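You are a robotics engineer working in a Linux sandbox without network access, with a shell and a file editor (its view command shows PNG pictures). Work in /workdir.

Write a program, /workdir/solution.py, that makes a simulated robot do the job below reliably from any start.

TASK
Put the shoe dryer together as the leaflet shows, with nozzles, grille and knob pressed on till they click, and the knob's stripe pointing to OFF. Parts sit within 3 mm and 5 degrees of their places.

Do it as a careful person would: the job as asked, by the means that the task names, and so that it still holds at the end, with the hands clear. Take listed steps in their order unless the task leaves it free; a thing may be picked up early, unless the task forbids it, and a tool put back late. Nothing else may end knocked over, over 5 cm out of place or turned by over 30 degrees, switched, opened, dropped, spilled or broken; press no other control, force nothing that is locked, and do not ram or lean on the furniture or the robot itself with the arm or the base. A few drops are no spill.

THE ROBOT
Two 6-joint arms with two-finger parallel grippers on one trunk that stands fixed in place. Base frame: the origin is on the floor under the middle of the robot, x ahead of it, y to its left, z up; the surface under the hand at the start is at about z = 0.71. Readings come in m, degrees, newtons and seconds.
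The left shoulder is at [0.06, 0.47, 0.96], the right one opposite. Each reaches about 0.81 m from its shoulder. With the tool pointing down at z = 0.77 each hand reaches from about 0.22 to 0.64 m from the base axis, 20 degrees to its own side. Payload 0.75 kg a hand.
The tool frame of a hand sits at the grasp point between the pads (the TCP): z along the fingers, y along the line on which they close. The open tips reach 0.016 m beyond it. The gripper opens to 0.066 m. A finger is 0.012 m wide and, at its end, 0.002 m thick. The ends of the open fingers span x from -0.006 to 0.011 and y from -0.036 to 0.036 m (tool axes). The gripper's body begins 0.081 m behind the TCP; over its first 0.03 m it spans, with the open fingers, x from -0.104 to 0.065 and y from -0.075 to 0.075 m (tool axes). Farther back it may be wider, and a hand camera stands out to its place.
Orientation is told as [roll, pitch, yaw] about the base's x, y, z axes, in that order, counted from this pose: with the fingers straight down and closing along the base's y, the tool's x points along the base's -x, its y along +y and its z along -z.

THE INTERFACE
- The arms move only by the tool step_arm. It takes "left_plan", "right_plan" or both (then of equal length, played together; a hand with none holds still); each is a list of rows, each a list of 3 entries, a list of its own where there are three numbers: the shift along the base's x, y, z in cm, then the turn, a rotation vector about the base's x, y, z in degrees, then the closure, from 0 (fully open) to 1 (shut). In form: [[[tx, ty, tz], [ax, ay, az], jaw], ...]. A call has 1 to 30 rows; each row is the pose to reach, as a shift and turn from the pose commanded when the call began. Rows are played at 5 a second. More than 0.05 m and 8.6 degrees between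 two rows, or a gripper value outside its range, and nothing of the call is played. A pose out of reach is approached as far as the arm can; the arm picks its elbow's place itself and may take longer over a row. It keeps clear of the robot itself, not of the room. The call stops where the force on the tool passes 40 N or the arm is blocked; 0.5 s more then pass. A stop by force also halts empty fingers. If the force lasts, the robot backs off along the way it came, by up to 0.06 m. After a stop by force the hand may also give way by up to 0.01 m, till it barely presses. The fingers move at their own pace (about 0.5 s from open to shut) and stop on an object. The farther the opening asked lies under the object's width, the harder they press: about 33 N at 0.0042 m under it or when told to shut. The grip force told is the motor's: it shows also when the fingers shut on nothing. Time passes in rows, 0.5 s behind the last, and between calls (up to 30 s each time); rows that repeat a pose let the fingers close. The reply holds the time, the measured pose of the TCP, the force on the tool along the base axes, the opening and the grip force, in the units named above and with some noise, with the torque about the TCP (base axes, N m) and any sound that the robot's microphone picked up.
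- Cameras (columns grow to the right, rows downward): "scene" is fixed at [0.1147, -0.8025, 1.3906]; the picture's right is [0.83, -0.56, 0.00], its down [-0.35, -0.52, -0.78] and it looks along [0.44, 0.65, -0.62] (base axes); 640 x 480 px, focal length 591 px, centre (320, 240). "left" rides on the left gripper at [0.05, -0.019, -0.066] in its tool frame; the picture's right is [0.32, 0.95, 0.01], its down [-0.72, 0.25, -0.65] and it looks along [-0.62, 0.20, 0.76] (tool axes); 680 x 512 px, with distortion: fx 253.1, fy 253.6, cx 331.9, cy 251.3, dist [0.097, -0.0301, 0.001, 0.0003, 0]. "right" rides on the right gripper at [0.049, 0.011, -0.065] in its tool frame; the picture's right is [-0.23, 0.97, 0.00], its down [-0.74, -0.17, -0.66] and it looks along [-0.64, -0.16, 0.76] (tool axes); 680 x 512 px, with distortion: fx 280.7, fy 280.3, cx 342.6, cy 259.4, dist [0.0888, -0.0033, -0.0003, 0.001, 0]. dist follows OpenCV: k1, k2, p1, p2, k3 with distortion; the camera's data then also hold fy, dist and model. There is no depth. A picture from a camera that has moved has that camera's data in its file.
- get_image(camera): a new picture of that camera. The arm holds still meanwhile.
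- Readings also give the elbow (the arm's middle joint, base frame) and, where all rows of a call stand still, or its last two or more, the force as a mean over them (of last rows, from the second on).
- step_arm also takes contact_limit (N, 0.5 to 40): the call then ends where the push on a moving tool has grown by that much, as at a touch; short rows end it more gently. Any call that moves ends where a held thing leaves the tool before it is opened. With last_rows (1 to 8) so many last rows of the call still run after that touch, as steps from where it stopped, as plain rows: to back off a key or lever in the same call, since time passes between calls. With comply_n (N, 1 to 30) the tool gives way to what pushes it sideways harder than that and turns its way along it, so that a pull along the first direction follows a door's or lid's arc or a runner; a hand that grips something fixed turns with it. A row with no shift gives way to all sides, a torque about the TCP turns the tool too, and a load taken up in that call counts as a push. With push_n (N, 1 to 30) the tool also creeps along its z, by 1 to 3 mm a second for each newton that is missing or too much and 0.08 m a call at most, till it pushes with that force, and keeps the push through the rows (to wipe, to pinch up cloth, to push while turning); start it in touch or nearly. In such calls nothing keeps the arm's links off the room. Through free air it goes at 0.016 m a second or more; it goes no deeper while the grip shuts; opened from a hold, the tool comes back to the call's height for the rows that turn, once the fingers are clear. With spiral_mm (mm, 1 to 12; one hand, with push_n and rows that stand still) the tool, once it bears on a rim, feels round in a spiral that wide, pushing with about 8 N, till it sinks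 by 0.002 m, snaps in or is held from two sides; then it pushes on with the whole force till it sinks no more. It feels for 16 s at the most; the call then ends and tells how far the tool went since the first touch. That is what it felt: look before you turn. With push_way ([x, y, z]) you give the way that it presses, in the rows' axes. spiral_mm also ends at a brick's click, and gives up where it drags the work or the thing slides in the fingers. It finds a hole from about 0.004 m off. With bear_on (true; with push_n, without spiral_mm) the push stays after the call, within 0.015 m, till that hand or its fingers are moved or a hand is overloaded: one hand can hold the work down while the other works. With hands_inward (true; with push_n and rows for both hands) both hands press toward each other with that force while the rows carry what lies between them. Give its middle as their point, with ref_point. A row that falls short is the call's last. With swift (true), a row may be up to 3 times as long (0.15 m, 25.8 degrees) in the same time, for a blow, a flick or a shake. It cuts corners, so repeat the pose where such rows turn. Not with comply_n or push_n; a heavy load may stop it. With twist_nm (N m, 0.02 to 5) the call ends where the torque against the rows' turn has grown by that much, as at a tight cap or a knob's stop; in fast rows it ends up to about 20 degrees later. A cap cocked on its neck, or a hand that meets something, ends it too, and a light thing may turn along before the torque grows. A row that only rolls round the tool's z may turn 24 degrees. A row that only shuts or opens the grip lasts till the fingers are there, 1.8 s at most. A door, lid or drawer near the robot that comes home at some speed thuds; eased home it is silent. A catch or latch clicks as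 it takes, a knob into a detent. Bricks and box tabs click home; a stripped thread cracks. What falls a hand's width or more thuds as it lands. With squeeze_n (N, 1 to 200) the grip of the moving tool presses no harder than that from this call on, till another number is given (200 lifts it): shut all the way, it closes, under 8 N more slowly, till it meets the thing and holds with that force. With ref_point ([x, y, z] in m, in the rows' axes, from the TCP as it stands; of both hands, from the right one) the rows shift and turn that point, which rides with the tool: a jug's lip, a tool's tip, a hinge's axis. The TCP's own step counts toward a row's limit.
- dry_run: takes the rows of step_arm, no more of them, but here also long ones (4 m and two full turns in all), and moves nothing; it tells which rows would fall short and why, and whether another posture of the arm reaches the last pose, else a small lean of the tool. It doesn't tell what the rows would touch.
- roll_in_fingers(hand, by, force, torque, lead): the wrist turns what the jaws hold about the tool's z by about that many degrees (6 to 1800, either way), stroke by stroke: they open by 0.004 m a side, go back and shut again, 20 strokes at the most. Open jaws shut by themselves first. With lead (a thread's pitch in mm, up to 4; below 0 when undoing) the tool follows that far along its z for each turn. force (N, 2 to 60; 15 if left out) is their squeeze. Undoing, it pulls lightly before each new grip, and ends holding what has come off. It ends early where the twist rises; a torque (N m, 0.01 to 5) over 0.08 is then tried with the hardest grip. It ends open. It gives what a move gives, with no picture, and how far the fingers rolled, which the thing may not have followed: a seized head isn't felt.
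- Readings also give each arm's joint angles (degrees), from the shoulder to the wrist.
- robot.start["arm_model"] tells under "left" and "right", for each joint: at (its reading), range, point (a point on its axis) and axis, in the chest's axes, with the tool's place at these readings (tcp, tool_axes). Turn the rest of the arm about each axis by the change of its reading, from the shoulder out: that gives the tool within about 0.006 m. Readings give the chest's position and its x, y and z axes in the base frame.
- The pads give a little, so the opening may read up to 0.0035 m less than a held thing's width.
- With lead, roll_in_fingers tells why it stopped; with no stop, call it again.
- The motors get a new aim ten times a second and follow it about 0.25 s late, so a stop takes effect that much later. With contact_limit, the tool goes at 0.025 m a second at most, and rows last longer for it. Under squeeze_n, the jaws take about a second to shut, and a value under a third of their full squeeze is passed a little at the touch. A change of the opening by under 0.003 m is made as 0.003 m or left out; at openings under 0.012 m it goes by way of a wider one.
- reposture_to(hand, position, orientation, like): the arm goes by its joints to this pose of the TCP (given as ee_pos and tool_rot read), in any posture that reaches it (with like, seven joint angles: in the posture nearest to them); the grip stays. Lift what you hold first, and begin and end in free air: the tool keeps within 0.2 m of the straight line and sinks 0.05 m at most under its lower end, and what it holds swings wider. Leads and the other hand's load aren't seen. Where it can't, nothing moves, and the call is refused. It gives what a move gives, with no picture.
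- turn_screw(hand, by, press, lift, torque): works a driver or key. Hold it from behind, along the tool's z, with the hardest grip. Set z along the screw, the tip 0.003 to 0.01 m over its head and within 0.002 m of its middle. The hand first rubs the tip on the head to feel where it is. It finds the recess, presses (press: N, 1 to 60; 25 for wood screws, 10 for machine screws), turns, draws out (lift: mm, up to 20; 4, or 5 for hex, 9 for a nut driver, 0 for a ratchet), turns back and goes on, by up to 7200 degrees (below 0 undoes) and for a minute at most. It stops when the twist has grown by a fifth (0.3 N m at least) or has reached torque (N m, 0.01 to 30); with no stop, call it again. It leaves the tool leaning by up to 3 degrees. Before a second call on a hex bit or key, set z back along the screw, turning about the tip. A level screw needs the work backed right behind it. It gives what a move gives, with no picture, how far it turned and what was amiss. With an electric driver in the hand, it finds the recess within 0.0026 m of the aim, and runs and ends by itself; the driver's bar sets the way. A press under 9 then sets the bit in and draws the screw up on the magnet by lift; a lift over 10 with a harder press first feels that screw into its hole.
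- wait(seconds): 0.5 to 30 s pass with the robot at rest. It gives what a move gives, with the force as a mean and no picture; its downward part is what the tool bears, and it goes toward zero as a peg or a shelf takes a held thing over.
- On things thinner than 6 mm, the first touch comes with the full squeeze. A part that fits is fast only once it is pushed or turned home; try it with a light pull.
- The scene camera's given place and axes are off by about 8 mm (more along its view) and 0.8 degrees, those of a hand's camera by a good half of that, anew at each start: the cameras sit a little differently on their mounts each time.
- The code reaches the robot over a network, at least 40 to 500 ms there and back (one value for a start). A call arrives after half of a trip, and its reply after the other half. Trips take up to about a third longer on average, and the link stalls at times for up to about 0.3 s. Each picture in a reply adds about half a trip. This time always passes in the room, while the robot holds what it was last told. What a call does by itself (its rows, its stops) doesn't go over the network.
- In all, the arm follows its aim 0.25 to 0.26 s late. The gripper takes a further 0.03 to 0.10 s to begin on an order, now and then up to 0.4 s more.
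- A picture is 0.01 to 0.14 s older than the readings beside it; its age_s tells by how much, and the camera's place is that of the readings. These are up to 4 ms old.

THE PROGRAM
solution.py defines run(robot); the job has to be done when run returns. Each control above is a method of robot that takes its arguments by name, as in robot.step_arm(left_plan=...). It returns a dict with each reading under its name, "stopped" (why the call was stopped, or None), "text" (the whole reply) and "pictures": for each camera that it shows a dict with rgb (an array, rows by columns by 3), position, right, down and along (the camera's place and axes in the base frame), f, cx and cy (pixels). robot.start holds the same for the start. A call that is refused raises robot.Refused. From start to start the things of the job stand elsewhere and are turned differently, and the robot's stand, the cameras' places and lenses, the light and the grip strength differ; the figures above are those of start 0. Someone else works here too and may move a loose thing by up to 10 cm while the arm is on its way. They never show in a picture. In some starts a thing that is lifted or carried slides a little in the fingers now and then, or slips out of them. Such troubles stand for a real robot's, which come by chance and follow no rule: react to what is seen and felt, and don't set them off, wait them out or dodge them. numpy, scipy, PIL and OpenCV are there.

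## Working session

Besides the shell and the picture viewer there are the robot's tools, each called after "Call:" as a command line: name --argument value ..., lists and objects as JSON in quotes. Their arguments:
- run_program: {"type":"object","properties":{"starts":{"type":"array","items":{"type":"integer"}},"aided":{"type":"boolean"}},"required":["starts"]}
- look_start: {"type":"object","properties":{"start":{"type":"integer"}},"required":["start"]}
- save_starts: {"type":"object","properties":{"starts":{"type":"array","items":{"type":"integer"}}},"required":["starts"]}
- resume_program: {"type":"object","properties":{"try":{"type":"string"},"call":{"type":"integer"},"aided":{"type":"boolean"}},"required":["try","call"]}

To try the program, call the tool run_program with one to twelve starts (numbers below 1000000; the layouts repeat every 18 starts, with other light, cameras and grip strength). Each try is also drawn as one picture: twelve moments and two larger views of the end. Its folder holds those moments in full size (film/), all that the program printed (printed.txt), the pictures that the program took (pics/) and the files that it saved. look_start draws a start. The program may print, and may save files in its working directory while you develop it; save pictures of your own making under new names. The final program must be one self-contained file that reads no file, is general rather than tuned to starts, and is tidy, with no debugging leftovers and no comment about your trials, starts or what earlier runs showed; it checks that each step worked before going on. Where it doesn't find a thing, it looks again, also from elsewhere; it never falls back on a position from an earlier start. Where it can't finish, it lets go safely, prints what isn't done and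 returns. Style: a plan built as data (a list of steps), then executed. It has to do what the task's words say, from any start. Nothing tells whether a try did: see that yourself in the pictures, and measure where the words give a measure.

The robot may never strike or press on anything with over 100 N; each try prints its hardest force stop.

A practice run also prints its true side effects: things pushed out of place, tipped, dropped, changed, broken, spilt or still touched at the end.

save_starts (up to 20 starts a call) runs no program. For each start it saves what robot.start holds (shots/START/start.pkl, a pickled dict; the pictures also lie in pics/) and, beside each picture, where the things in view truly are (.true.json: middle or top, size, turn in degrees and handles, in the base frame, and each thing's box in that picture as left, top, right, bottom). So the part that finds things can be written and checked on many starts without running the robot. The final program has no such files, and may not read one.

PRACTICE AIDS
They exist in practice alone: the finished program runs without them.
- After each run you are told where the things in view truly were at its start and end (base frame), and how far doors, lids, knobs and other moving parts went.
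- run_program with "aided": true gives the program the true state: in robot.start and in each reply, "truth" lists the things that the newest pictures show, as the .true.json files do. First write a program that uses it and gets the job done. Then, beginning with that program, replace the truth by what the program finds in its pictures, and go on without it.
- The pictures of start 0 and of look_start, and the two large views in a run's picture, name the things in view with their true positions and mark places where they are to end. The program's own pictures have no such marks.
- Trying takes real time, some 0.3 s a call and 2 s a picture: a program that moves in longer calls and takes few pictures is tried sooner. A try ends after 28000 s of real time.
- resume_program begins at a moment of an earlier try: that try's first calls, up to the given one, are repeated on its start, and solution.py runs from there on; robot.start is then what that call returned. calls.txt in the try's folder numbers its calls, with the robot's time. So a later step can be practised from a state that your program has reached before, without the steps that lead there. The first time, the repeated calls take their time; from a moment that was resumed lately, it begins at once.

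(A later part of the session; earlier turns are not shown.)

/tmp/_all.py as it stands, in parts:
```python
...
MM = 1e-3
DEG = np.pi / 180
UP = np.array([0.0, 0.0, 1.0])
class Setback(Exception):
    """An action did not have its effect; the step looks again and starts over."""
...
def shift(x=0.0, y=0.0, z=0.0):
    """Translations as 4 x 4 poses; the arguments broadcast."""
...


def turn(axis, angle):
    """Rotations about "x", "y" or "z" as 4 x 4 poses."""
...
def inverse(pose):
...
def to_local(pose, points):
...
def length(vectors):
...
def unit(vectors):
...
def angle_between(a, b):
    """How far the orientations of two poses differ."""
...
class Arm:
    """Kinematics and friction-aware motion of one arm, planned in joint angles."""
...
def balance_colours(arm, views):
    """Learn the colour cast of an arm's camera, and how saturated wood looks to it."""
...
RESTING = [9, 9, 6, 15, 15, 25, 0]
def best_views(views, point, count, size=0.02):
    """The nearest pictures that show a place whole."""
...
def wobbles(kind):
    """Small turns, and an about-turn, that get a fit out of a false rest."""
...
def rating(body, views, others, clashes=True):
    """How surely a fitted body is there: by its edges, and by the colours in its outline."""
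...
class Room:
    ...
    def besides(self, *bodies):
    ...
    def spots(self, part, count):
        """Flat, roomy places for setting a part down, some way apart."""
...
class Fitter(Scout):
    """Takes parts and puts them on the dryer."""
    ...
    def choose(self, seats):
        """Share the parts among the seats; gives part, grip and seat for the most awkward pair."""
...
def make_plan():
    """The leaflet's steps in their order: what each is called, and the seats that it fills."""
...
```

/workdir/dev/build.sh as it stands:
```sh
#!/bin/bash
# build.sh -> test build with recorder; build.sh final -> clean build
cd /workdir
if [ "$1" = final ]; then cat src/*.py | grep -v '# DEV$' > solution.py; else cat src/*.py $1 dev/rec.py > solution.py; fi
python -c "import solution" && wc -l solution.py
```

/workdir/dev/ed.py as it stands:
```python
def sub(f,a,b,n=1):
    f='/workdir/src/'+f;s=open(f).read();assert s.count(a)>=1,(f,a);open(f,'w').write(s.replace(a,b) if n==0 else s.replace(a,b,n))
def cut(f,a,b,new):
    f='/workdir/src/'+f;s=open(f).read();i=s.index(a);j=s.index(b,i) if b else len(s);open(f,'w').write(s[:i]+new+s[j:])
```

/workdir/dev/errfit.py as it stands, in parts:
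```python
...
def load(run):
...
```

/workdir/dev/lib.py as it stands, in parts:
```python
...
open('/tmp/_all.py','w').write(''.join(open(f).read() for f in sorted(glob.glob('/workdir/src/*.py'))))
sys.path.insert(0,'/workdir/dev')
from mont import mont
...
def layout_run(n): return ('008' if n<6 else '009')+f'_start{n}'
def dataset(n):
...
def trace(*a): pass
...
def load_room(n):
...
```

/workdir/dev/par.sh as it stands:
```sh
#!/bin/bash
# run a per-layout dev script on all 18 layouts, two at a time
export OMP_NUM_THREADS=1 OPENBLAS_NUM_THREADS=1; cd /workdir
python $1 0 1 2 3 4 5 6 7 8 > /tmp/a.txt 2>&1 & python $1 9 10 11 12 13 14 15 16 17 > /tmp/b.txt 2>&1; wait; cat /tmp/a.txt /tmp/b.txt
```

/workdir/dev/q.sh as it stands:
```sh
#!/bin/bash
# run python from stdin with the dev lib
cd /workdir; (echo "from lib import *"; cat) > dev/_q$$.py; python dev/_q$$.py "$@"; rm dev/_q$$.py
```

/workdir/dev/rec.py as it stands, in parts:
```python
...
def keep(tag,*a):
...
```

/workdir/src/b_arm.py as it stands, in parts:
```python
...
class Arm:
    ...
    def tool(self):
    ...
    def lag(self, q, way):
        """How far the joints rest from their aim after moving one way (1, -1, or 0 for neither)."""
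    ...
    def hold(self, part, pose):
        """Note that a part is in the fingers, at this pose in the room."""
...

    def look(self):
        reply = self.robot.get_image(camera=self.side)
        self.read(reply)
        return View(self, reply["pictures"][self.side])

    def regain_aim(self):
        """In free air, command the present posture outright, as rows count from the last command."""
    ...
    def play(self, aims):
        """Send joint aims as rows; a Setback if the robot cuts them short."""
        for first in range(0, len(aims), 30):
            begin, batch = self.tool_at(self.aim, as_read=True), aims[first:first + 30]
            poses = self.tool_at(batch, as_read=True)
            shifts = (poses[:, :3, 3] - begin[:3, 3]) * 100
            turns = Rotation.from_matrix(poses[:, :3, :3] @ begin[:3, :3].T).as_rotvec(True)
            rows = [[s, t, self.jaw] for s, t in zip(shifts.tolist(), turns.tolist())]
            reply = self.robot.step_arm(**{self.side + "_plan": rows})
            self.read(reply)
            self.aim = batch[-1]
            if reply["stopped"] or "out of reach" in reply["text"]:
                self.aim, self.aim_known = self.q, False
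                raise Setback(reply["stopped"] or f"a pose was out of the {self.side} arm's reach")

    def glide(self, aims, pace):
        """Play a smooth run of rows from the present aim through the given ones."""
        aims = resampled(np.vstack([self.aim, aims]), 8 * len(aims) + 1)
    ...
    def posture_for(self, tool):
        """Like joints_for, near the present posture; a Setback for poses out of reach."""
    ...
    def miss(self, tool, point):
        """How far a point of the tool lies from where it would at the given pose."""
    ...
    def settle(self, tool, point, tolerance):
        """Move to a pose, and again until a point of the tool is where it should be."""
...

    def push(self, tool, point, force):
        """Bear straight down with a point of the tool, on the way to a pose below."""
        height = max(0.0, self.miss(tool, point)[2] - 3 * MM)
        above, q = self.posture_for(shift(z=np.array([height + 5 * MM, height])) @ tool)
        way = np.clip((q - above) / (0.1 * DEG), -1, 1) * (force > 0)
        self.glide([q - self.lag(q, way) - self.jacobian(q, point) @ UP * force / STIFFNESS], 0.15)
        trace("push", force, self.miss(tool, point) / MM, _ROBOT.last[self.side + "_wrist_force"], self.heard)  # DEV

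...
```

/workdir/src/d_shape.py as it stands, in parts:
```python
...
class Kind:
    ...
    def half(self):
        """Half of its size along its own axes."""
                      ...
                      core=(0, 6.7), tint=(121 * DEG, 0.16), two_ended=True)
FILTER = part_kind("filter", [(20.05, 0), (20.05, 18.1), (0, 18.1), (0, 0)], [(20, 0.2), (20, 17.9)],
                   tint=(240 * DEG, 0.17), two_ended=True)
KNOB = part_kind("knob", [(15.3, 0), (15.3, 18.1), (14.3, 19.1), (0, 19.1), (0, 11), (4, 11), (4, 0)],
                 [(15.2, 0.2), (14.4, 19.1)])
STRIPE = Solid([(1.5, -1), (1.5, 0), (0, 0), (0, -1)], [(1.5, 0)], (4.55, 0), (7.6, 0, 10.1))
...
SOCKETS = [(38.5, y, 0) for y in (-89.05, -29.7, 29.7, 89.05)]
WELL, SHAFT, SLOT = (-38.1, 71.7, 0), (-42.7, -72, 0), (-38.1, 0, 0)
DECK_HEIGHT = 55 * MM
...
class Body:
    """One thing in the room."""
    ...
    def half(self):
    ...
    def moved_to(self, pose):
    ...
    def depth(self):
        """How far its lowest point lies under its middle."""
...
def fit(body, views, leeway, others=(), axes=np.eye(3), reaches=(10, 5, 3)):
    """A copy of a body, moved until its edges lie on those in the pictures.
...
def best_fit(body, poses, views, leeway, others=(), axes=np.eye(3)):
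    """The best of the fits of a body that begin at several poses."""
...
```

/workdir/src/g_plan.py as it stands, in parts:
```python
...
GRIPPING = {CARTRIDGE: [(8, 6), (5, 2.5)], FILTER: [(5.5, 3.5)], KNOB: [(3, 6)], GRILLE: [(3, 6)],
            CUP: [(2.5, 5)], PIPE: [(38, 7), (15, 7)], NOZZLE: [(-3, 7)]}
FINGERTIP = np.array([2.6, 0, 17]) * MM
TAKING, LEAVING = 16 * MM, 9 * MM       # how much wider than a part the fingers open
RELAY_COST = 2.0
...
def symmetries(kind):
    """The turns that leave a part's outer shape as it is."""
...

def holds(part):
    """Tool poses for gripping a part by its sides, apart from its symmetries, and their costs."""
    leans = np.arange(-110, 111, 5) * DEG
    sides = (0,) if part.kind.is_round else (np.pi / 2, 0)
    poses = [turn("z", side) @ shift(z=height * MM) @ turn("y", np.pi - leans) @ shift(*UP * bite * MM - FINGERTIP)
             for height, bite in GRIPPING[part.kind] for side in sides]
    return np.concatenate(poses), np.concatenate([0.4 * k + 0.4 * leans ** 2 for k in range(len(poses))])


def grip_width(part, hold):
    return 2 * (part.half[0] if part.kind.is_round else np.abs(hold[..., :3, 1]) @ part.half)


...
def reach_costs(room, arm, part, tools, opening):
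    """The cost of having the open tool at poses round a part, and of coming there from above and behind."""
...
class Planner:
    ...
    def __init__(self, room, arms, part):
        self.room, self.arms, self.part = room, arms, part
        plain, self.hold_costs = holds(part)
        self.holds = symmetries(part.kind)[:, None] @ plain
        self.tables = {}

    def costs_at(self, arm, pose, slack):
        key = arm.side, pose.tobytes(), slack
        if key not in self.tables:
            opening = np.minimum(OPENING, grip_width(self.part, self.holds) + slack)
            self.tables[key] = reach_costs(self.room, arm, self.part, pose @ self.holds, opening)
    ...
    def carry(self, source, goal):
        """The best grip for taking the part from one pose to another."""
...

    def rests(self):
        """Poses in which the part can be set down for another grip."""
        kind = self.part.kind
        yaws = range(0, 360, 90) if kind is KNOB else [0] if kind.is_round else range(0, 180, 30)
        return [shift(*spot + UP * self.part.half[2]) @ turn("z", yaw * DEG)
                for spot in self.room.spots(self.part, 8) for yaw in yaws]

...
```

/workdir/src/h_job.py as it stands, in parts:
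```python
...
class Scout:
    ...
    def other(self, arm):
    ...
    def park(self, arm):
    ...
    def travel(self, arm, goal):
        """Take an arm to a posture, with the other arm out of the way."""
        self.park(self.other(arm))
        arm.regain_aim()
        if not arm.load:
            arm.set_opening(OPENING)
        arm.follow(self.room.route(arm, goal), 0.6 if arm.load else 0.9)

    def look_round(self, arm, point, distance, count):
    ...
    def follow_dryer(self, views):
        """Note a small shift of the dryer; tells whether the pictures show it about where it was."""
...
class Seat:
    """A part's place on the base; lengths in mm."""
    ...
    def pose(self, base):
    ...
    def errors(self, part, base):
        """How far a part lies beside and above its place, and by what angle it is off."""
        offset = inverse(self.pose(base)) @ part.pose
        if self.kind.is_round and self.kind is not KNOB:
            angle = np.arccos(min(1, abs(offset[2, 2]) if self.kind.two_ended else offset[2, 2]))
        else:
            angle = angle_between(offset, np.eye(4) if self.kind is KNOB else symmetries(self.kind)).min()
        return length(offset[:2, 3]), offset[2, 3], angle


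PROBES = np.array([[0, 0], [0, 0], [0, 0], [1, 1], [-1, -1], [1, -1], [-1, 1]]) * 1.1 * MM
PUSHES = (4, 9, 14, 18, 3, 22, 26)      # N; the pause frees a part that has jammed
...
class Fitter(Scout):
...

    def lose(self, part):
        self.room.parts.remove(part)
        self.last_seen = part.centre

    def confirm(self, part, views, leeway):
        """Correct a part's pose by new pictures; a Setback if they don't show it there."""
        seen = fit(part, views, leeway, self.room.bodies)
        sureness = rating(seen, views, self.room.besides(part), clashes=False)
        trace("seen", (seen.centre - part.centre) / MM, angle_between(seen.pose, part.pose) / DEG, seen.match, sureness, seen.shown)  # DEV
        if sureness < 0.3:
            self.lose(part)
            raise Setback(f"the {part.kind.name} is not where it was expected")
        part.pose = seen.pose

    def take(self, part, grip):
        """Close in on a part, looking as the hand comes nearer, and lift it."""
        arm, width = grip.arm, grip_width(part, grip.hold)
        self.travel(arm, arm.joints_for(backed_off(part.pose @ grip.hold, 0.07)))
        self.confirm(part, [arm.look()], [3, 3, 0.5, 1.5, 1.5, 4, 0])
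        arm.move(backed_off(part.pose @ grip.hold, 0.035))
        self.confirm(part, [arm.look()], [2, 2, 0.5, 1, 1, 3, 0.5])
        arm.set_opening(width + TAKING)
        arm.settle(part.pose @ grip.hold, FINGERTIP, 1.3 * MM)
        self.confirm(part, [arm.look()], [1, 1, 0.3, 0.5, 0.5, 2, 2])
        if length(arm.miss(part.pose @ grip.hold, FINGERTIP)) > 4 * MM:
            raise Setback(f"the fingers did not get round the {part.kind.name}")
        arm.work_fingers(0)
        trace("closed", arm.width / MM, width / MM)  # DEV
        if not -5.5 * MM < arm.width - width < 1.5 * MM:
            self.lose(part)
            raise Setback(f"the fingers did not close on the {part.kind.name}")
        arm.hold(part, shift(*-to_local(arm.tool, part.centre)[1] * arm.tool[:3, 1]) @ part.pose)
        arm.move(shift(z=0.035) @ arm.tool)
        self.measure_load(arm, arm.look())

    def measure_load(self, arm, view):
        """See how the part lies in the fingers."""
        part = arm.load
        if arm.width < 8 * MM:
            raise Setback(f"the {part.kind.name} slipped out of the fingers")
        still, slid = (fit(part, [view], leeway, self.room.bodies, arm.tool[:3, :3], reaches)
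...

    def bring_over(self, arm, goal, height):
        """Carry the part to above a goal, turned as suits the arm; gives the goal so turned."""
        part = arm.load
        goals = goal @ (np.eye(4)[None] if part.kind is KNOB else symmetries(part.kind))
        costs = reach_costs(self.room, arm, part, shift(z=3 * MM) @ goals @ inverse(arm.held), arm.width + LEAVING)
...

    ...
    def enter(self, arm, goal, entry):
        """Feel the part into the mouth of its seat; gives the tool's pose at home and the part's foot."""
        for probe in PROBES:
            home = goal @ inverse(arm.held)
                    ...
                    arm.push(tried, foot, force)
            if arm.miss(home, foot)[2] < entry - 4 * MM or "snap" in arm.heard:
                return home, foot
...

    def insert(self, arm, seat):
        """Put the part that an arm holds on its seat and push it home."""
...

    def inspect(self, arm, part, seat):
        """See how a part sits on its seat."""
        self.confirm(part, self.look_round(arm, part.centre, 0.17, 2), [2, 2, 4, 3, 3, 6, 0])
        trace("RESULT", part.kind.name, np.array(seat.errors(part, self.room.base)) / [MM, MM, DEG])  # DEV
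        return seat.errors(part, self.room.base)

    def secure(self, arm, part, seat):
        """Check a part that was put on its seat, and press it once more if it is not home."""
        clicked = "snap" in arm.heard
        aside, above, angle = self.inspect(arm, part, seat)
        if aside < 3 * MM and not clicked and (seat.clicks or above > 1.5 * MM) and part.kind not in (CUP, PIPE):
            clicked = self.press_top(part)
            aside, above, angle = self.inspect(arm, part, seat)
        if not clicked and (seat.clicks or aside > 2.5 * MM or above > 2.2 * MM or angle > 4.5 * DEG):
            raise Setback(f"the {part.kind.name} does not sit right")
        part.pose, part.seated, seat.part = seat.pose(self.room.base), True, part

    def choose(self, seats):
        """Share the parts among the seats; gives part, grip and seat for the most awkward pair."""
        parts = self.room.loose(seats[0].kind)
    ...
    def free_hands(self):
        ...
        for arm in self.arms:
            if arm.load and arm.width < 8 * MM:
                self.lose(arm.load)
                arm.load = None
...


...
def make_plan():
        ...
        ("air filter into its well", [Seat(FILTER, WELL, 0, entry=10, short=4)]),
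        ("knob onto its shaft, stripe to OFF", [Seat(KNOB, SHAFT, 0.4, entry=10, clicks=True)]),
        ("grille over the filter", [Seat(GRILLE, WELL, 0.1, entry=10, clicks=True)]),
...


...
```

```bash
cd /workdir && cat > /tmp/e.py <<'E'
import sys;sys.path.insert(0,'/workdir/dev')
from ed import *
# ---- arm: feeling descent
sub('b_arm.py','''    def push(self, tool, point, force):''','''    def feel_down(self, tool, sway):
        """Sink slowly to a pose, wavering by an angle in the waist and the wrist."""
        begin, end = self.posture_for(np.array([shift(z=self.tool[2, 3] - tool[2, 3]) @ tool, tool]))
        time = np.linspace(0, 1, 29 if sway else 7)
        aims = np.linspace(begin, end, len(time)) - self.lag(end, np.clip((end - begin) / (0.1 * DEG), -1, 1))
        aims[:, [0, 4]] += (sway * np.minimum(1, 6 - 6 * time) * np.sin(np.outer([11, 7], np.pi * time))).T
        self.play(np.vstack([aims, aims[-1]]))

    def push(self, tool, point, force):''')
sub('b_arm.py','''                raise Setback(reply["stopped"] or f"a pose was out of the {self.side} arm's reach")
''','''                raise Setback(reply["stopped"] or f"a pose was out of the {self.side} arm's reach")
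            if self.dropped_load():
                raise Setback(f"the {self.load.kind.name} slipped out of the fingers")
''')
sub('b_arm.py','''    def look(self):''','''    def dropped_load(self):
        return self.load and self.width < 8 * MM

    def look(self):''')
# ---- filter model
sub('d_shape.py','''[(20.05, 0), (20.05, 18.1), (0, 18.1), (0, 0)], [(20, 0.2), (20, 17.9)],''','''[(20.05, 0), (20.05, 18.1), (0, 18.1), (0, 0)], [(19.7, 0.2), (19.7, 17.9)],''')
# ---- planner
cut('g_plan.py','def holds(part):','def grip_width','''def holds(part):
    """Tool poses for gripping a part by its sides, apart from its symmetries, and their costs."""
    leans = (np.arange(-110, 111, 5) if part.kind.two_ended else np.arange(-180, 180, 6)) * DEG
    ends = np.where(np.abs(leans) > 111 * DEG, -1, 1)
    sides = (0,) if part.kind.is_round else (np.pi / 2, 0)
    poses = [turn("z", side) @ shift(z=np.minimum(height, ends * height) * MM) @ turn("y", np.pi - leans)
             @ shift(*UP * bite * MM - FINGERTIP) for height, bite in GRIPPING[part.kind] for side in sides]
    return np.concatenate(poses), np.concatenate([0.4 * k + 0.5 * np.sin(leans) ** 2 for k in range(len(poses))])


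''')
cut('g_plan.py','    def rests(self):',None,'''    def rests(self, stances):
        """Poses in which the part can be set down for another grip."""
        return [shift(*spot + UP * self.part.moved_to(stance).depth()) @ stance
                for spot in self.spots for stance in stances]

    def nearest_rest(self, arm):
        """The best pose for setting the part down as the arm holds it now."""
        for stances in self.stance_sets:
            rests = self.rests(stances)
            costs = [reach_costs(self.room, arm, self.part, rest @ free_turns(self.part.kind) @ inverse(arm.held),
                                 arm.width + LEAVING).min() for rest in rests]
            if np.isfinite(min(costs, default=np.inf)):
                return rests[np.argmin(costs)]
        raise Setback(f"there is no place to set the {self.part.kind.name} down")

    def cheapest(self, source, goal, rests, stops):
        """The grip that begins the cheapest way to a goal with so many stops at the most."""
        best = self.carry(source, goal)
        for rest in rests if stops and best.cost > RELAY_COST else ():
            leg = self.carry(source, rest)
            if leg.cost + RELAY_COST < best.cost:
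                leg.cost += RELAY_COST + self.cheapest(rest, goal, rests, stops - 1).cost
                leg.direct = False
                best = min(best, leg, key=lambda grip: grip.cost)
        return best

    def first_leg(self, goal):
        """The grip to begin with; a part is laid on its side only where nothing else will do."""
        for stops, stances in enumerate(self.stance_sets, 1):
            best = self.cheapest(self.part.pose, goal, self.rests(stances), stops)
            if np.isfinite(best.cost) or not np.isfinite(self.carry(goal, goal).cost):
                break
        return best


''')
sub('g_plan.py','''        self.tables = {}
''','''        self.tables = {}
        self.spots = room.spots(part, 8)
        yaws = np.arange(0, 360, 90) if part.kind is KNOB else np.arange(0, 180, 180 if part.kind.is_round else 30)
        upright = [*turn("z", yaws * DEG)]
        self.stance_sets = upright, upright + [stance for stance in stances(part.kind) if stance[2, 2] < 0.5]
''')
sub('g_plan.py','def rests(self, stances):','def rests(self, attitudes):')
sub('g_plan.py','for spot in self.spots for stance in stances]','for spot in self.spots for stance in attitudes]')
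sub('g_plan.py','''for stances in self.stance_sets:
            rests = self.rests(stances)''','''for attitudes in self.stance_sets:
            rests = self.rests(attitudes)''')
sub('g_plan.py','''for stops, stances in enumerate(self.stance_sets, 1):
            best = self.cheapest(self.part.pose, goal, self.rests(stances), stops)''','''for stops, attitudes in enumerate(self.stance_sets, 1):
            best = self.cheapest(self.part.pose, goal, self.rests(attitudes), stops)''')
sub('g_plan.py','''def holds(part):''','''def free_turns(kind):
    """The turns that make no difference to a part at all; the knob's stripe allows none."""
    return symmetries(kind)[:1 if kind is KNOB else None]


def holds(part):''')
# ---- job
sub('h_job.py','angle_between(offset, np.eye(4) if self.kind is KNOB else symmetries(self.kind)).min()','angle_between(offset, free_turns(self.kind)).min()')
sub('h_job.py','goal @ (np.eye(4)[None] if part.kind is KNOB else symmetries(part.kind))','goal @ free_turns(part.kind)')
cut('h_job.py','PROBES = ','PUSHES','''# Tries at finding a seat's mouth: the offset (mm) and how much the arm wavers (degrees).
PROBES = [(0, 0, 0), (0, 0, 0.4), (0, 0, 0.55), (1.3, 1.3, 0.5), (-1.3, -1.3, 0.5), (1.3, -1.3, 0.5), (-1.3, 1.3, 0.5)]
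''')
sub('h_job.py','''        self.park(self.other(arm))
        arm.regain_aim()
''','''        if arm.leeway(goal) < -5.5 * DEG:
            raise Setback(f"the {arm.side} arm can't reach that far")
        self.park(self.other(arm))
        arm.regain_aim()
''')
cut('h_job.py','    def lose(self, part):','    def take(self','''    def lose(self, part):
        self.room.parts = [other for other in self.room.parts if other is not part]
        self.last_seen = part.centre

    def confirm(self, part, views, leeway):
        """Correct a part's pose by new pictures; a Setback if they don't show it there.

        Poor pictures count for nothing where a search has just found the part where it had been."""
        seen = fit(part, views, leeway, self.room.bodies)
        sureness = rating(seen, views, self.room.besides(part), clashes=False) if part.kind.tint else seen.match
        trace("seen", (seen.centre - part.centre) / MM, angle_between(seen.pose, part.pose) / DEG, seen.match, sureness, seen.shown)  # DEV
        if sureness > 0.27:
            part.pose = seen.pose
        elif self.last_seen is None or length(self.last_seen - part.centre) > 2 * MM:
            self.lose(part)
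            raise Setback(f"the {part.kind.name} is not where it was expected")

''')
cut('h_job.py','    def measure_load(self, arm, view):','    def bring_over','''    def measure_load(self, arm):
        """See how the part lies in the fingers, which it may have slid in."""
        part, view = arm.load, arm.look()
        still, slid = (fit(part, [view], leeway, self.room.bodies, arm.tool[:3, :3], reaches)
                       for leeway, reaches in (([0.5, 0.2, 0.5, 0.3, 0.6, 0.3, 2], (5, 3)),
                                               ([4, 0.3, 4, 1, 8, 1, 0.5], (18, 10, 5, 3))))
        across = length(np.cross(slid.centre - still.centre, unit(still.centre - view.eye)))
        arm.hold(part, (slid if slid.match > still.match + (0.07 if across > 0.8 * MM else 0.15) else still).pose)
        trace("inhand", arm.held[:3, 3] / MM, still.match, slid.match, (slid.centre - still.centre) @ arm.tool[:3, :3] / MM, angle_between(slid.pose, still.pose) / DEG, arm.width / MM, "SLID" * (part.pose is slid.pose))  # DEV
        keep("inhand", part.kind.name, arm.held, part.scale)  # DEV

''')
sub('h_job.py','self.measure_load(arm, arm.look())','self.measure_load(arm)',0)
cut('h_job.py','        for probe in PROBES:','            if arm.miss(home, foot)[2] < entry - 4 * MM or','''        for x, y, sway in PROBES:
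            home = goal @ inverse(arm.held)
            foot = to_local(home, goal[:3, 3] - UP * arm.load.half[2])
            tried = shift(x * MM, y * MM) @ home
            arm.settle(shift(z=entry + 3.5 * MM) @ tried, foot, 1 * MM)
            arm.feel_down(shift(z=entry - 3.5 * MM) @ tried, sway * DEG)
            trace("dip", sway, arm.miss(home, foot) / MM - UP * entry / MM)  # DEV
            for force in (2, 6):
                if arm.miss(home, foot)[2] > entry - 4 * MM:
                    arm.push(tried, foot, force)
''')
cut('h_job.py','    def inspect(self','    def secure','''    def inspect(self, arm, part, seat):
        """See how a part sits: squarely on its seat, unless another pose fits clearly better."""
        room, views = self.room, self.look_round(arm, part.centre, 0.17, 2)
        self.follow_dryer(views)
        places = seat.pose(room.base) @ free_turns(part.kind)
        place = places[angle_between(places, part.pose).argmin()]
        square = best_fit(part, shift(z=np.array([0, 5, 10]) * MM) @ place, views,
                          [0.7, 0.7, 2, 0.4, 0.4, 6, 0], room.bodies)
        askew = best_fit(part, [part.pose, *shift(z=seat.entry * MM / 2) @ place @ wobbles(part.kind)[:5]],
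                         views, RESTING, room.bodies)
        seen = askew if askew.match > square.match + 0.1 else square
        part.pose = seen.pose
        trace("RESULT", part.kind.name, np.array(seat.errors(part, room.base)) / [MM, MM, DEG], square.match, askew.match, np.array(seat.errors(askew, room.base)) / [MM, MM, DEG])  # DEV
        if seen.match < 0.25 and "snap" not in arm.heard:
            self.lose(part)
            raise Setback(f"the {part.kind.name} is not on its seat")
        return seat.errors(part, room.base)

''')
sub('h_job.py','''            if arm.load and arm.width < 8 * MM:
''','''            if arm.dropped_load():
''')
sub('h_job.py','Seat(KNOB, SHAFT, 0.4, entry=10, clicks=True)','Seat(KNOB, SHAFT, 0.4, entry=8.5, clicks=True)')
E
python /tmp/e.py; grep -h -A3 "knob\b" runs/011_*/log.txt | grep RESULT; for s in 18 20 21 22 24 28; do echo == $s; grep -B1 -A1 "snap" runs/011_start$s/log.txt | grep "push 0\|push 14" | head -4; done; grep -h "dip" runs/011_*/log.txt | head -40
```

```text
180 RESULT knob [0.70 0.07 1.70]
200 RESULT knob [0.92 0.11 1.07]
== 18
173 push 14 [ 0.05 -0.05  0.05] [0.6, -0.5, 16.7] snap
174 push 0 [-0.09  0.15 -0.25] [2.1, 2.7, -3.7] snap
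== 20
192 push 14 [-0.27  0.51 -0.03] [-1.3, -1.2, 17.3] 
194 push 0 [-0.47  0.81 -1.25] [1.9, 1.5, -5.1] snap
== 21
== 22
== 24
== 28
88 dip [ 0.29  0.06 -3.62]
120 dip [ 0.40 -0.10 -6.22]
162 dip [ 1.39  1.42 -0.82]
169 dip [ 0.68  0.16 -1.81]
90 dip [-0.51 -0.25 -4.34]
119 dip [-0.07  1.20 -7.57]
145 dip [ 0.42  1.60 -1.57]
153 dip [ 0.66  0.44 -2.36]
159 dip [ 0.88  0.56 -2.48]
165 dip [ 2.19  2.44 -1.98]
174 dip [ 0.87 -0.61 -1.91]
181 dip [ 1.86  0.55 -2.00]
187 dip [ 0.05  1.63 -2.04]
163 dip [ 1.11  1.13 -0.81]
170 dip [2.20 1.15 5.89]
176 dip [2.99 1.58 5.69]
183 dip [4.39 1.85 5.14]
189 dip [-0.54 -0.80  1.29]
195 dip [4.46 0.06 1.71]
205 dip [-1.22  0.04 -2.43]
256 dip [1.14 0.88 0.63]
262 dip [1.11 0.63 0.48]
268 dip [2.14 0.96 1.10]
274 dip [4.34 1.04 1.40]
281 dip [-2.25 -0.86 -0.44]
287 dip [3.13 0.54 1.02]
295 dip [2.14 4.64 3.88]
328 dip [ 0.57  0.53 -1.84]
87 dip [ 0.11  0.27 -3.19]
117 dip [-0.22  0.29 -7.96]
```

```bash
cd /workdir && sed -i 's/(-42.7, -72, 0)/(-42.95, -71.8, 0)/' src/d_shape.py && cat dev/t_room.py | head -20 && time bash dev/par.sh dev/t_find.py
```

```text
from lib import *
cv2.setNumThreads(1)
KN={k.name:k for k in(CARTRIDGE,FILTER,KNOB,GRILLE,CUP,PIPE,NOZZLE,BASE)}
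for n in map(int,sys.argv[1:]):
    arms,V,tr=dataset(n)
    for a in arms: balance_colours(a,V)
    Bs=[Body(KN[k],p,s) for k,p,s in pickle.load(open(f'runs/{layout_run(n)}/fits.pkl','rb'))]
    C=Calibration(arms);C.add(V,.73)
    B=Bs[0];L=shift(*B.centre)@turn('z',np.arctan2(B.pose[1,0],B.pose[0,0]))@inverse(B.pose);C.reframe(L)
    for b in Bs:b.pose=L@b.pose
    cl=C.cloud()
    R=Room(Bs[0]);R.parts=Bs[1:];R.chart(V,cl)
    pickle.dump(([a.errors for a in arms],[(b.kind.name,b.pose,b.scale) for b in Bs],R.boards,R.flat,R.clutter,cl),open(f'runs/{layout_run(n)}/room.pkl','wb'))
    im=np.dstack([overlay(V,R.ground,lambda v,p:p[...,k]) for k in(2,1,0)]).astype('u1')
    im[cv2.Canny(R.boards*255,50,100)>0]=(0,255,0)
    for p in R.clutter.data: cv2.circle(im,tuple(((p-R.ground[0,0])[1::-1]/R.CELL).astype(int).tolist()),1,(0,0,255),-1)
    for p in R.spots([b for b in Bs if b.kind is CUP][0],6): cv2.circle(im,tuple(((p-R.ground[0,0])[1::-1]/R.CELL).astype(int).tolist()),8,(255,255,0),1)
    cv2.imwrite(f'view/k{n:02d}.png',im[::-1,::-1])
0 1 | pipe [ 0.56] nozz [ 0.56] filt [ 0.66] cart [ 0.58] gril [ 0.81  0.43] drip [ 0.57  0.29] knob [ 0.59  0.58] 37 s
1 3 | pipe [ 0.56] nozz [ 0.59  0.19] filt [ 0.69] cart [ 0.60] gril [ 0.82  0.46] drip [ 0.66  0.20] knob [ 0.65  0.64] 39 s
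   BAD nozzle [ 0.33  0.45  0.72] [-0.84  0.45 -1.06] 90 82.8 0.5852064979293151
2 1 | pipe [ 0.65] nozz [ 0.57] filt [ 0.66] cart [ 0.63] gril [ 0.76  0.45] drip [ 0.57  0.17] knob [ 0.69  0.69] 39 s
3 3 | pipe [ 0.56] nozz [ 0.58  0.17] filt [ 0.71] cart [ 0.76] gril [ 0.76  0.55] drip [ 0.61  0.32] knob [ 0.58  0.58] 46 s
4 1 | pipe [ 0.55] nozz [ 0.58] filt [ 0.63] cart [ 0.62  0.10] gril [ 0.75  0.40] drip [ 0.56  0.25] knob [ 0.58  0.58] 42 s
5 1 | pipe [ 0.65] nozz [ 0.67] filt [ 0.67] cart [ 0.72] gril [ 0.78  0.43] drip [ 0.61  0.36] knob [ 0.62  0.62] 37 s
6 1 | pipe [ 0.62  0.32] nozz [ 0.65  0.19] filt [ 0.72] cart [ 0.73] gril [ 0.77  0.44] drip [ 0.65  0.25] knob [ 0.69  0.69] 43 s
7 1 | pipe [ 0.62] nozz [ 0.70  0.27] filt [ 0.73] cart [ 0.58] gril [ 0.83  0.50] drip [ 0.66  0.25] knob [ 0.70  0.70] 38 s
8 1 | pipe [ 0.62] nozz [ 0.61  0.26] filt [ 0.66] cart [ 0.69] gril [ 0.77  0.51] drip [ 0.68  0.18] knob [ 0.65  0.63] 37 s
9 1 | pipe [ 0.57] nozz [ 0.56  0.29] filt [ 0.73] cart [ 0.65] gril [ 0.84  0.52] drip [ 0.66  0.36] knob [ 0.58  0.21] 33 s
10 1 | pipe [ 0.54] nozz [ 0.65] filt [ 0.66] cart [ 0.73] gril [ 0.73  0.59] drip [ 0.61  0.19] knob [ 0.72  0.72] 36 s
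11 1 | pipe [ 0.58] nozz [ 0.64  0.43] filt [ 0.69  0.27] cart [ 0.77  0.05] gril [ 0.80  0.49] drip [ 0.57  0.22] knob [ 0.65  0.40] 40 s
12 1 | pipe [ 0.42] nozz [ 0.63  0.19] filt [ 0.75] cart [ 0.64  0.04] gril [ 0.82  0.46] drip [ 0.57  0.37] knob [ 0.62  0.24] 40 s
13 1 | pipe [ 0.52  0.31] nozz [ 0.49] filt [ 0.73] cart [ 0.66] gril [ 0.78  0.39] drip [ 0.54  0.22] knob [ 0.58  0.58] 38 s
14 1 | pipe [ 0.56] nozz [ 0.55] filt [ 0.63] cart [ 0.66] gril [ 0.75  0.43] drip [ 0.49  0.27] knob [ 0.66  0.66] 38 s
15 1 | pipe [ 0.71  0.28] nozz [ 0.62  0.39] filt [ 0.69] cart [ 0.70] gril [ 0.75  0.45] drip [ 0.64  0.27] knob [ 0.74  0.73] 42 s
16 1 | pipe [ 0.59] nozz [ 0.60  0.25] filt [ 0.75] cart [ 0.66] gril [ 0.77  0.49] drip [ 0.69  0.20] knob [ 0.73  0.73] 44 s
17 1 | pipe [ 0.60  0.27] nozz [ 0.62  0.25] filt [ 0.66] cart [ 0.74] gril [ 0.81  0.54] drip [ 0.73  0.28] knob [ 0.66  0.66] 38 s
real	6m11.038s
user	11m59.352s
sys	0m2.036s
```

```bash
cd /workdir && cat > dev/t_plan.py <<'E'
from lib import *
for n in map(int,sys.argv[1:]):
    arms,room=load_room(n);t0=time.time();out=[]
    F=Fitter.__new__(Fitter);F.arms,F.room,F.last_seen=arms,room,None
    for name,seats in [s[:2] for s in make_plan()]:
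        out.append(seats[0].kind.name[:4].upper())
        for it in range(12):
            free=[s for s in seats if not s.part]
            if not free: break
            try: p,g,seat=F.choose(free)
            except Setback as e: out.append('FAIL');break
            lean=np.arccos(-g.hold[2,2] if not p.kind.two_ended else abs(g.hold[2,2]))/DEG
            out.append('%s%s%.0f/%.1f'%(g.arm.side[0],'' if g.direct else '>',lean,g.cost))
            p.pose=g.goal
            if g.direct: p.seated=True;seat.part=p;p.pose=seat.pose(room.base)
    print(n,' '.join(out),'%.0fs'%(time.time()-t0))
E
time bash dev/par.sh dev/t_room.py; time bash dev/par.sh dev/t_plan.py
```

```text
Still running in the background as job /tmp/bash_jobs.1000/b1ee75f53de8 (pid 4333).
real	4m46.089s
user	8m11.602s
sys	0m55.175s
```

```bash
cat /tmp/bash_jobs.1000/b1ee75f53de8/stdout
```

```text
0 CART r5/0.2 FILT l25/0.7 KNOB r0/0.0 GRIL l30/0.5 DRIP l36/3.5 l>12/2.6 r12/0.5 r24/0.3 r0/0.2 PIPE l>15/2.4 l40/1.0 r25/0.3 r15/0.1 r5/0.0 NOZZ l60/2.1 r90/2.0 r66/1.5 l42/1.1 38s
1 CART r15/0.3 FILT l5/0.0 KNOB r>180/7.0 r>138/5.0 r48/1.2 GRIL l0/0.0 DRIP r6/0.9 l18/0.5 r24/0.5 l12/0.1 PIPE r25/0.3 l25/0.3 r15/0.1 l15/0.1 NOZZ r48/1.6 r66/1.6 l>0/2.2 l42/0.8 r18/0.2 72s
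2 CART r20/0.2 FILT l25/0.6 KNOB r6/0.0 GRIL l24/0.4 DRIP l>6/3.1 l36/1.4 r30/1.1 r12/0.6 r18/0.5 PIPE l45/1.6 l35/0.7 r20/0.3 r15/0.1 NOZZ l54/1.7 r48/1.2 r60/1.5 l36/0.8 37s
3 CART r>80/8.0 r55/3.0 FILT l5/0.2 KNOB r0/0.0 GRIL l6/0.1 DRIP l30/1.0 l18/0.4 r18/0.3 r6/0.2 PIPE l30/0.6 l20/0.2 r20/0.2 r10/0.0 NOZZ l78/2.3 r60/1.3 r54/1.4 l24/0.4 54s
4 CART r15/0.3 FILT l35/1.1 KNOB r24/0.6 GRIL l36/0.9 DRIP l48/3.6 r36/3.0 l>18/2.4 r24/0.7 r18/0.2 PIPE l>25/2.5 l45/1.2 r35/0.6 r25/0.4 r20/0.2 NOZZ l84/4.1 l>114/3.9 r72/1.7 r54/1.3 r24/0.4 50s
5 CART r5/0.2 FILT l20/0.4 KNOB r6/0.2 GRIL l18/0.2 DRIP l>0/2.5 l30/1.2 r12/0.5 r24/0.3 r12/0.3 PIPE l45/1.2 l35/0.6 r15/0.1 r5/0.0 NOZZ r42/1.8 l48/1.3 l36/0.7 r12/0.2 23s
6 CART r>70/3.8 r50/1.2 FILT l35/1.2 KNOB r6/0.2 GRIL r24/0.3 DRIP l>18/2.5 l>36/5.5 r6/0.2 r12/0.1 r6/0.1 r0/0.0 PIPE r45/1.8 l45/1.6 r5/0.0 r0/0.0 NOZZ r84/2.1 r90/2.0 l54/1.7 r30/0.9 37s
7 CART r0/0.1 FILT l15/0.3 KNOB r6/0.2 GRIL l12/0.1 DRIP l36/2.4 l24/1.0 r12/0.4 r6/0.3 PIPE l35/0.7 l25/0.3 r15/0.1 r5/0.0 NOZZ r90/2.0 r42/1.3 l48/1.2 l24/0.5 42s
8 CART r15/0.3 FILT l30/0.9 KNOB r6/0.1 GRIL l30/0.8 DRIP l42/3.9 l>12/3.7 r30/1.5 r24/0.5 r12/0.6 PIPE l>15/2.3 l45/1.2 r35/0.6 r25/0.3 r20/0.2 NOZZ l>12/2.3 l48/1.3 r48/1.1 r54/1.2 r18/0.2 33s
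9 CART r40/1.0 FILT l5/0.0 KNOB r18/0.3 GRIL l6/0.0 DRIP r36/1.7 r24/0.7 l12/0.6 l0/0.1 PIPE r35/0.8 r25/0.4 l15/0.1 l5/0.0 NOZZ l66/1.7 r54/1.3 r30/0.6 l6/0.1 56s
10 CART r5/0.1 FILT l15/0.3 KNOB r24/0.5 GRIL l18/0.2 DRIP l>0/2.0 l30/0.6 r0/0.0 r6/0.0 r6/0.0 PIPE l40/1.1 l30/0.5 r0/0.0 r0/0.0 NOZZ l>108/5.3 l90/2.1 r66/1.9 r66/1.4 r60/1.5 63s
11 CART r5/0.5 FILT l25/0.6 KNOB r12/0.1 GRIL r12/0.1 DRIP l>6/2.1 l36/1.6 r12/0.1 r6/0.1 r0/0.0 PIPE r40/0.9 l40/0.9 r0/0.0 r0/0.0 NOZZ r48/1.1 r48/1.1 l48/1.0 r18/0.3 40s
12 CART r30/0.6 FILT l10/0.1 KNOB r12/0.3 GRIL l6/0.0 DRIP r36/2.1 r24/0.9 l12/0.4 l0/0.1 PIPE r35/0.6 r25/0.3 l15/0.1 l5/0.0 NOZZ r78/1.6 r60/1.4 l60/1.4 l6/0.1 42s
13 CART r5/0.5 FILT l10/0.2 KNOB r6/0.1 GRIL l12/0.2 DRIP l36/1.3 l18/0.5 r18/0.3 r6/0.2 PIPE l35/0.7 l25/0.3 r20/0.2 r10/0.1 NOZZ l78/2.1 r54/1.4 r60/1.5 l24/0.4 47s
14 CART r10/0.8 FILT l10/0.2 KNOB r12/0.3 GRIL l6/0.1 DRIP l30/0.8 r18/0.6 l18/0.2 r12/0.1 PIPE l30/0.5 r20/0.3 l20/0.2 r15/0.1 NOZZ r90/2.1 l54/1.2 r60/1.4 l24/0.4 34s
15 CART r0/0.1 FILT l40/1.3 KNOB r12/0.2 GRIL r30/0.6 DRIP l>24/2.7 r30/2.5 l>0/2.0 r24/0.3 r24/0.3 r6/0.0 PIPE l50/2.2 l>10/2.1 r25/0.3 r20/0.2 r10/0.1 NOZZ l84/2.2 r36/1.6 r54/1.2 r66/1.5 37s
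16 CART r5/0.1 FILT l40/1.5 KNOB r6/0.1 GRIL r12/0.1 DRIP l>24/3.1 l48/3.9 r6/0.1 r12/0.1 r6/0.0 PIPE l>30/2.4 l45/1.6 r15/0.1 r10/0.0 r5/0.0 NOZZ r84/1.9 r72/1.7 l66/1.6 r24/0.8 34s
17 CART r10/0.2 FILT l5/0.1 KNOB r0/0.1 GRIL l0/0.0 DRIP l24/0.7 l12/0.4 r18/0.3 r12/0.2 PIPE l25/0.3 r20/0.2 l15/0.1 r15/0.1 NOZZ l90/2.1 r78/1.6 r48/1.0 l30/0.7 46s
```

```bash
cd /workdir && python - <<'E'
import sys;sys.path.insert(0,'/workdir/dev')
from ed import *
sub('d_shape.py','[(15.2, 0.2), (14.4, 19.1)])','[(15.2, 0.2), (14.4, 19.1), (4.2, 0)])')
E
cat > /tmp/q.py <<'E'
for n in map(int,sys.argv[1:]):
    arms,V,tr=dataset(n)
    for a in arms: balance_colours(a,V)
    Bs=[Body(KN[k],p,s) for k,p,s in pickle.load(open(f'runs/{layout_run(n)}/fits.pkl','rb'))]
    k=Bs[-1];vs=best_views(V,k.centre,7)
    if k.pose[2,2]<0: k.pose=k.pose@turn('x',np.pi)
    r=[fit(k.moved_to(k.pose@w),vs,RESTING,Bs[:-1]) for w in (np.eye(4),turn('x',np.pi))]
    print(n,*['%.2f/%.2f'%(b.match,rating(b,vs,Bs[:-1])) for b in r],end=' | ')
E
dev/q.sh $(seq 0 17) < /tmp/q.py
```

```text
0 0.59/0.59 0.47/0.47 | 1 0.65/0.65 0.57/0.57 | 2 0.68/0.68 0.54/0.50 | 3 0.58/0.58 0.41/0.41 | 4 0.57/0.57 0.47/0.47 | 5 0.62/0.62 0.53/0.53 | 6 0.69/0.69 0.53/0.53 | 7 0.70/0.70 0.59/0.59 | 8 0.63/0.63 0.53/0.46 | 9 0.59/0.59 0.45/0.45 | 10 0.71/0.71 0.60/0.55 | 11 0.65/0.65 0.59/0.59 | 12 0.62/0.62 0.53/0.53 | 13 0.57/0.57 0.46/0.40 | 14 0.65/0.65 0.57/0.57 | 15 0.73/0.73 0.64/0.64 | 16 0.73/0.73 0.58/0.53 | 17 0.62/0.62 0.52/0.52 | 
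```

```bash
cd /workdir && bash dev/build.sh
```

```text
1807 solution.py
```

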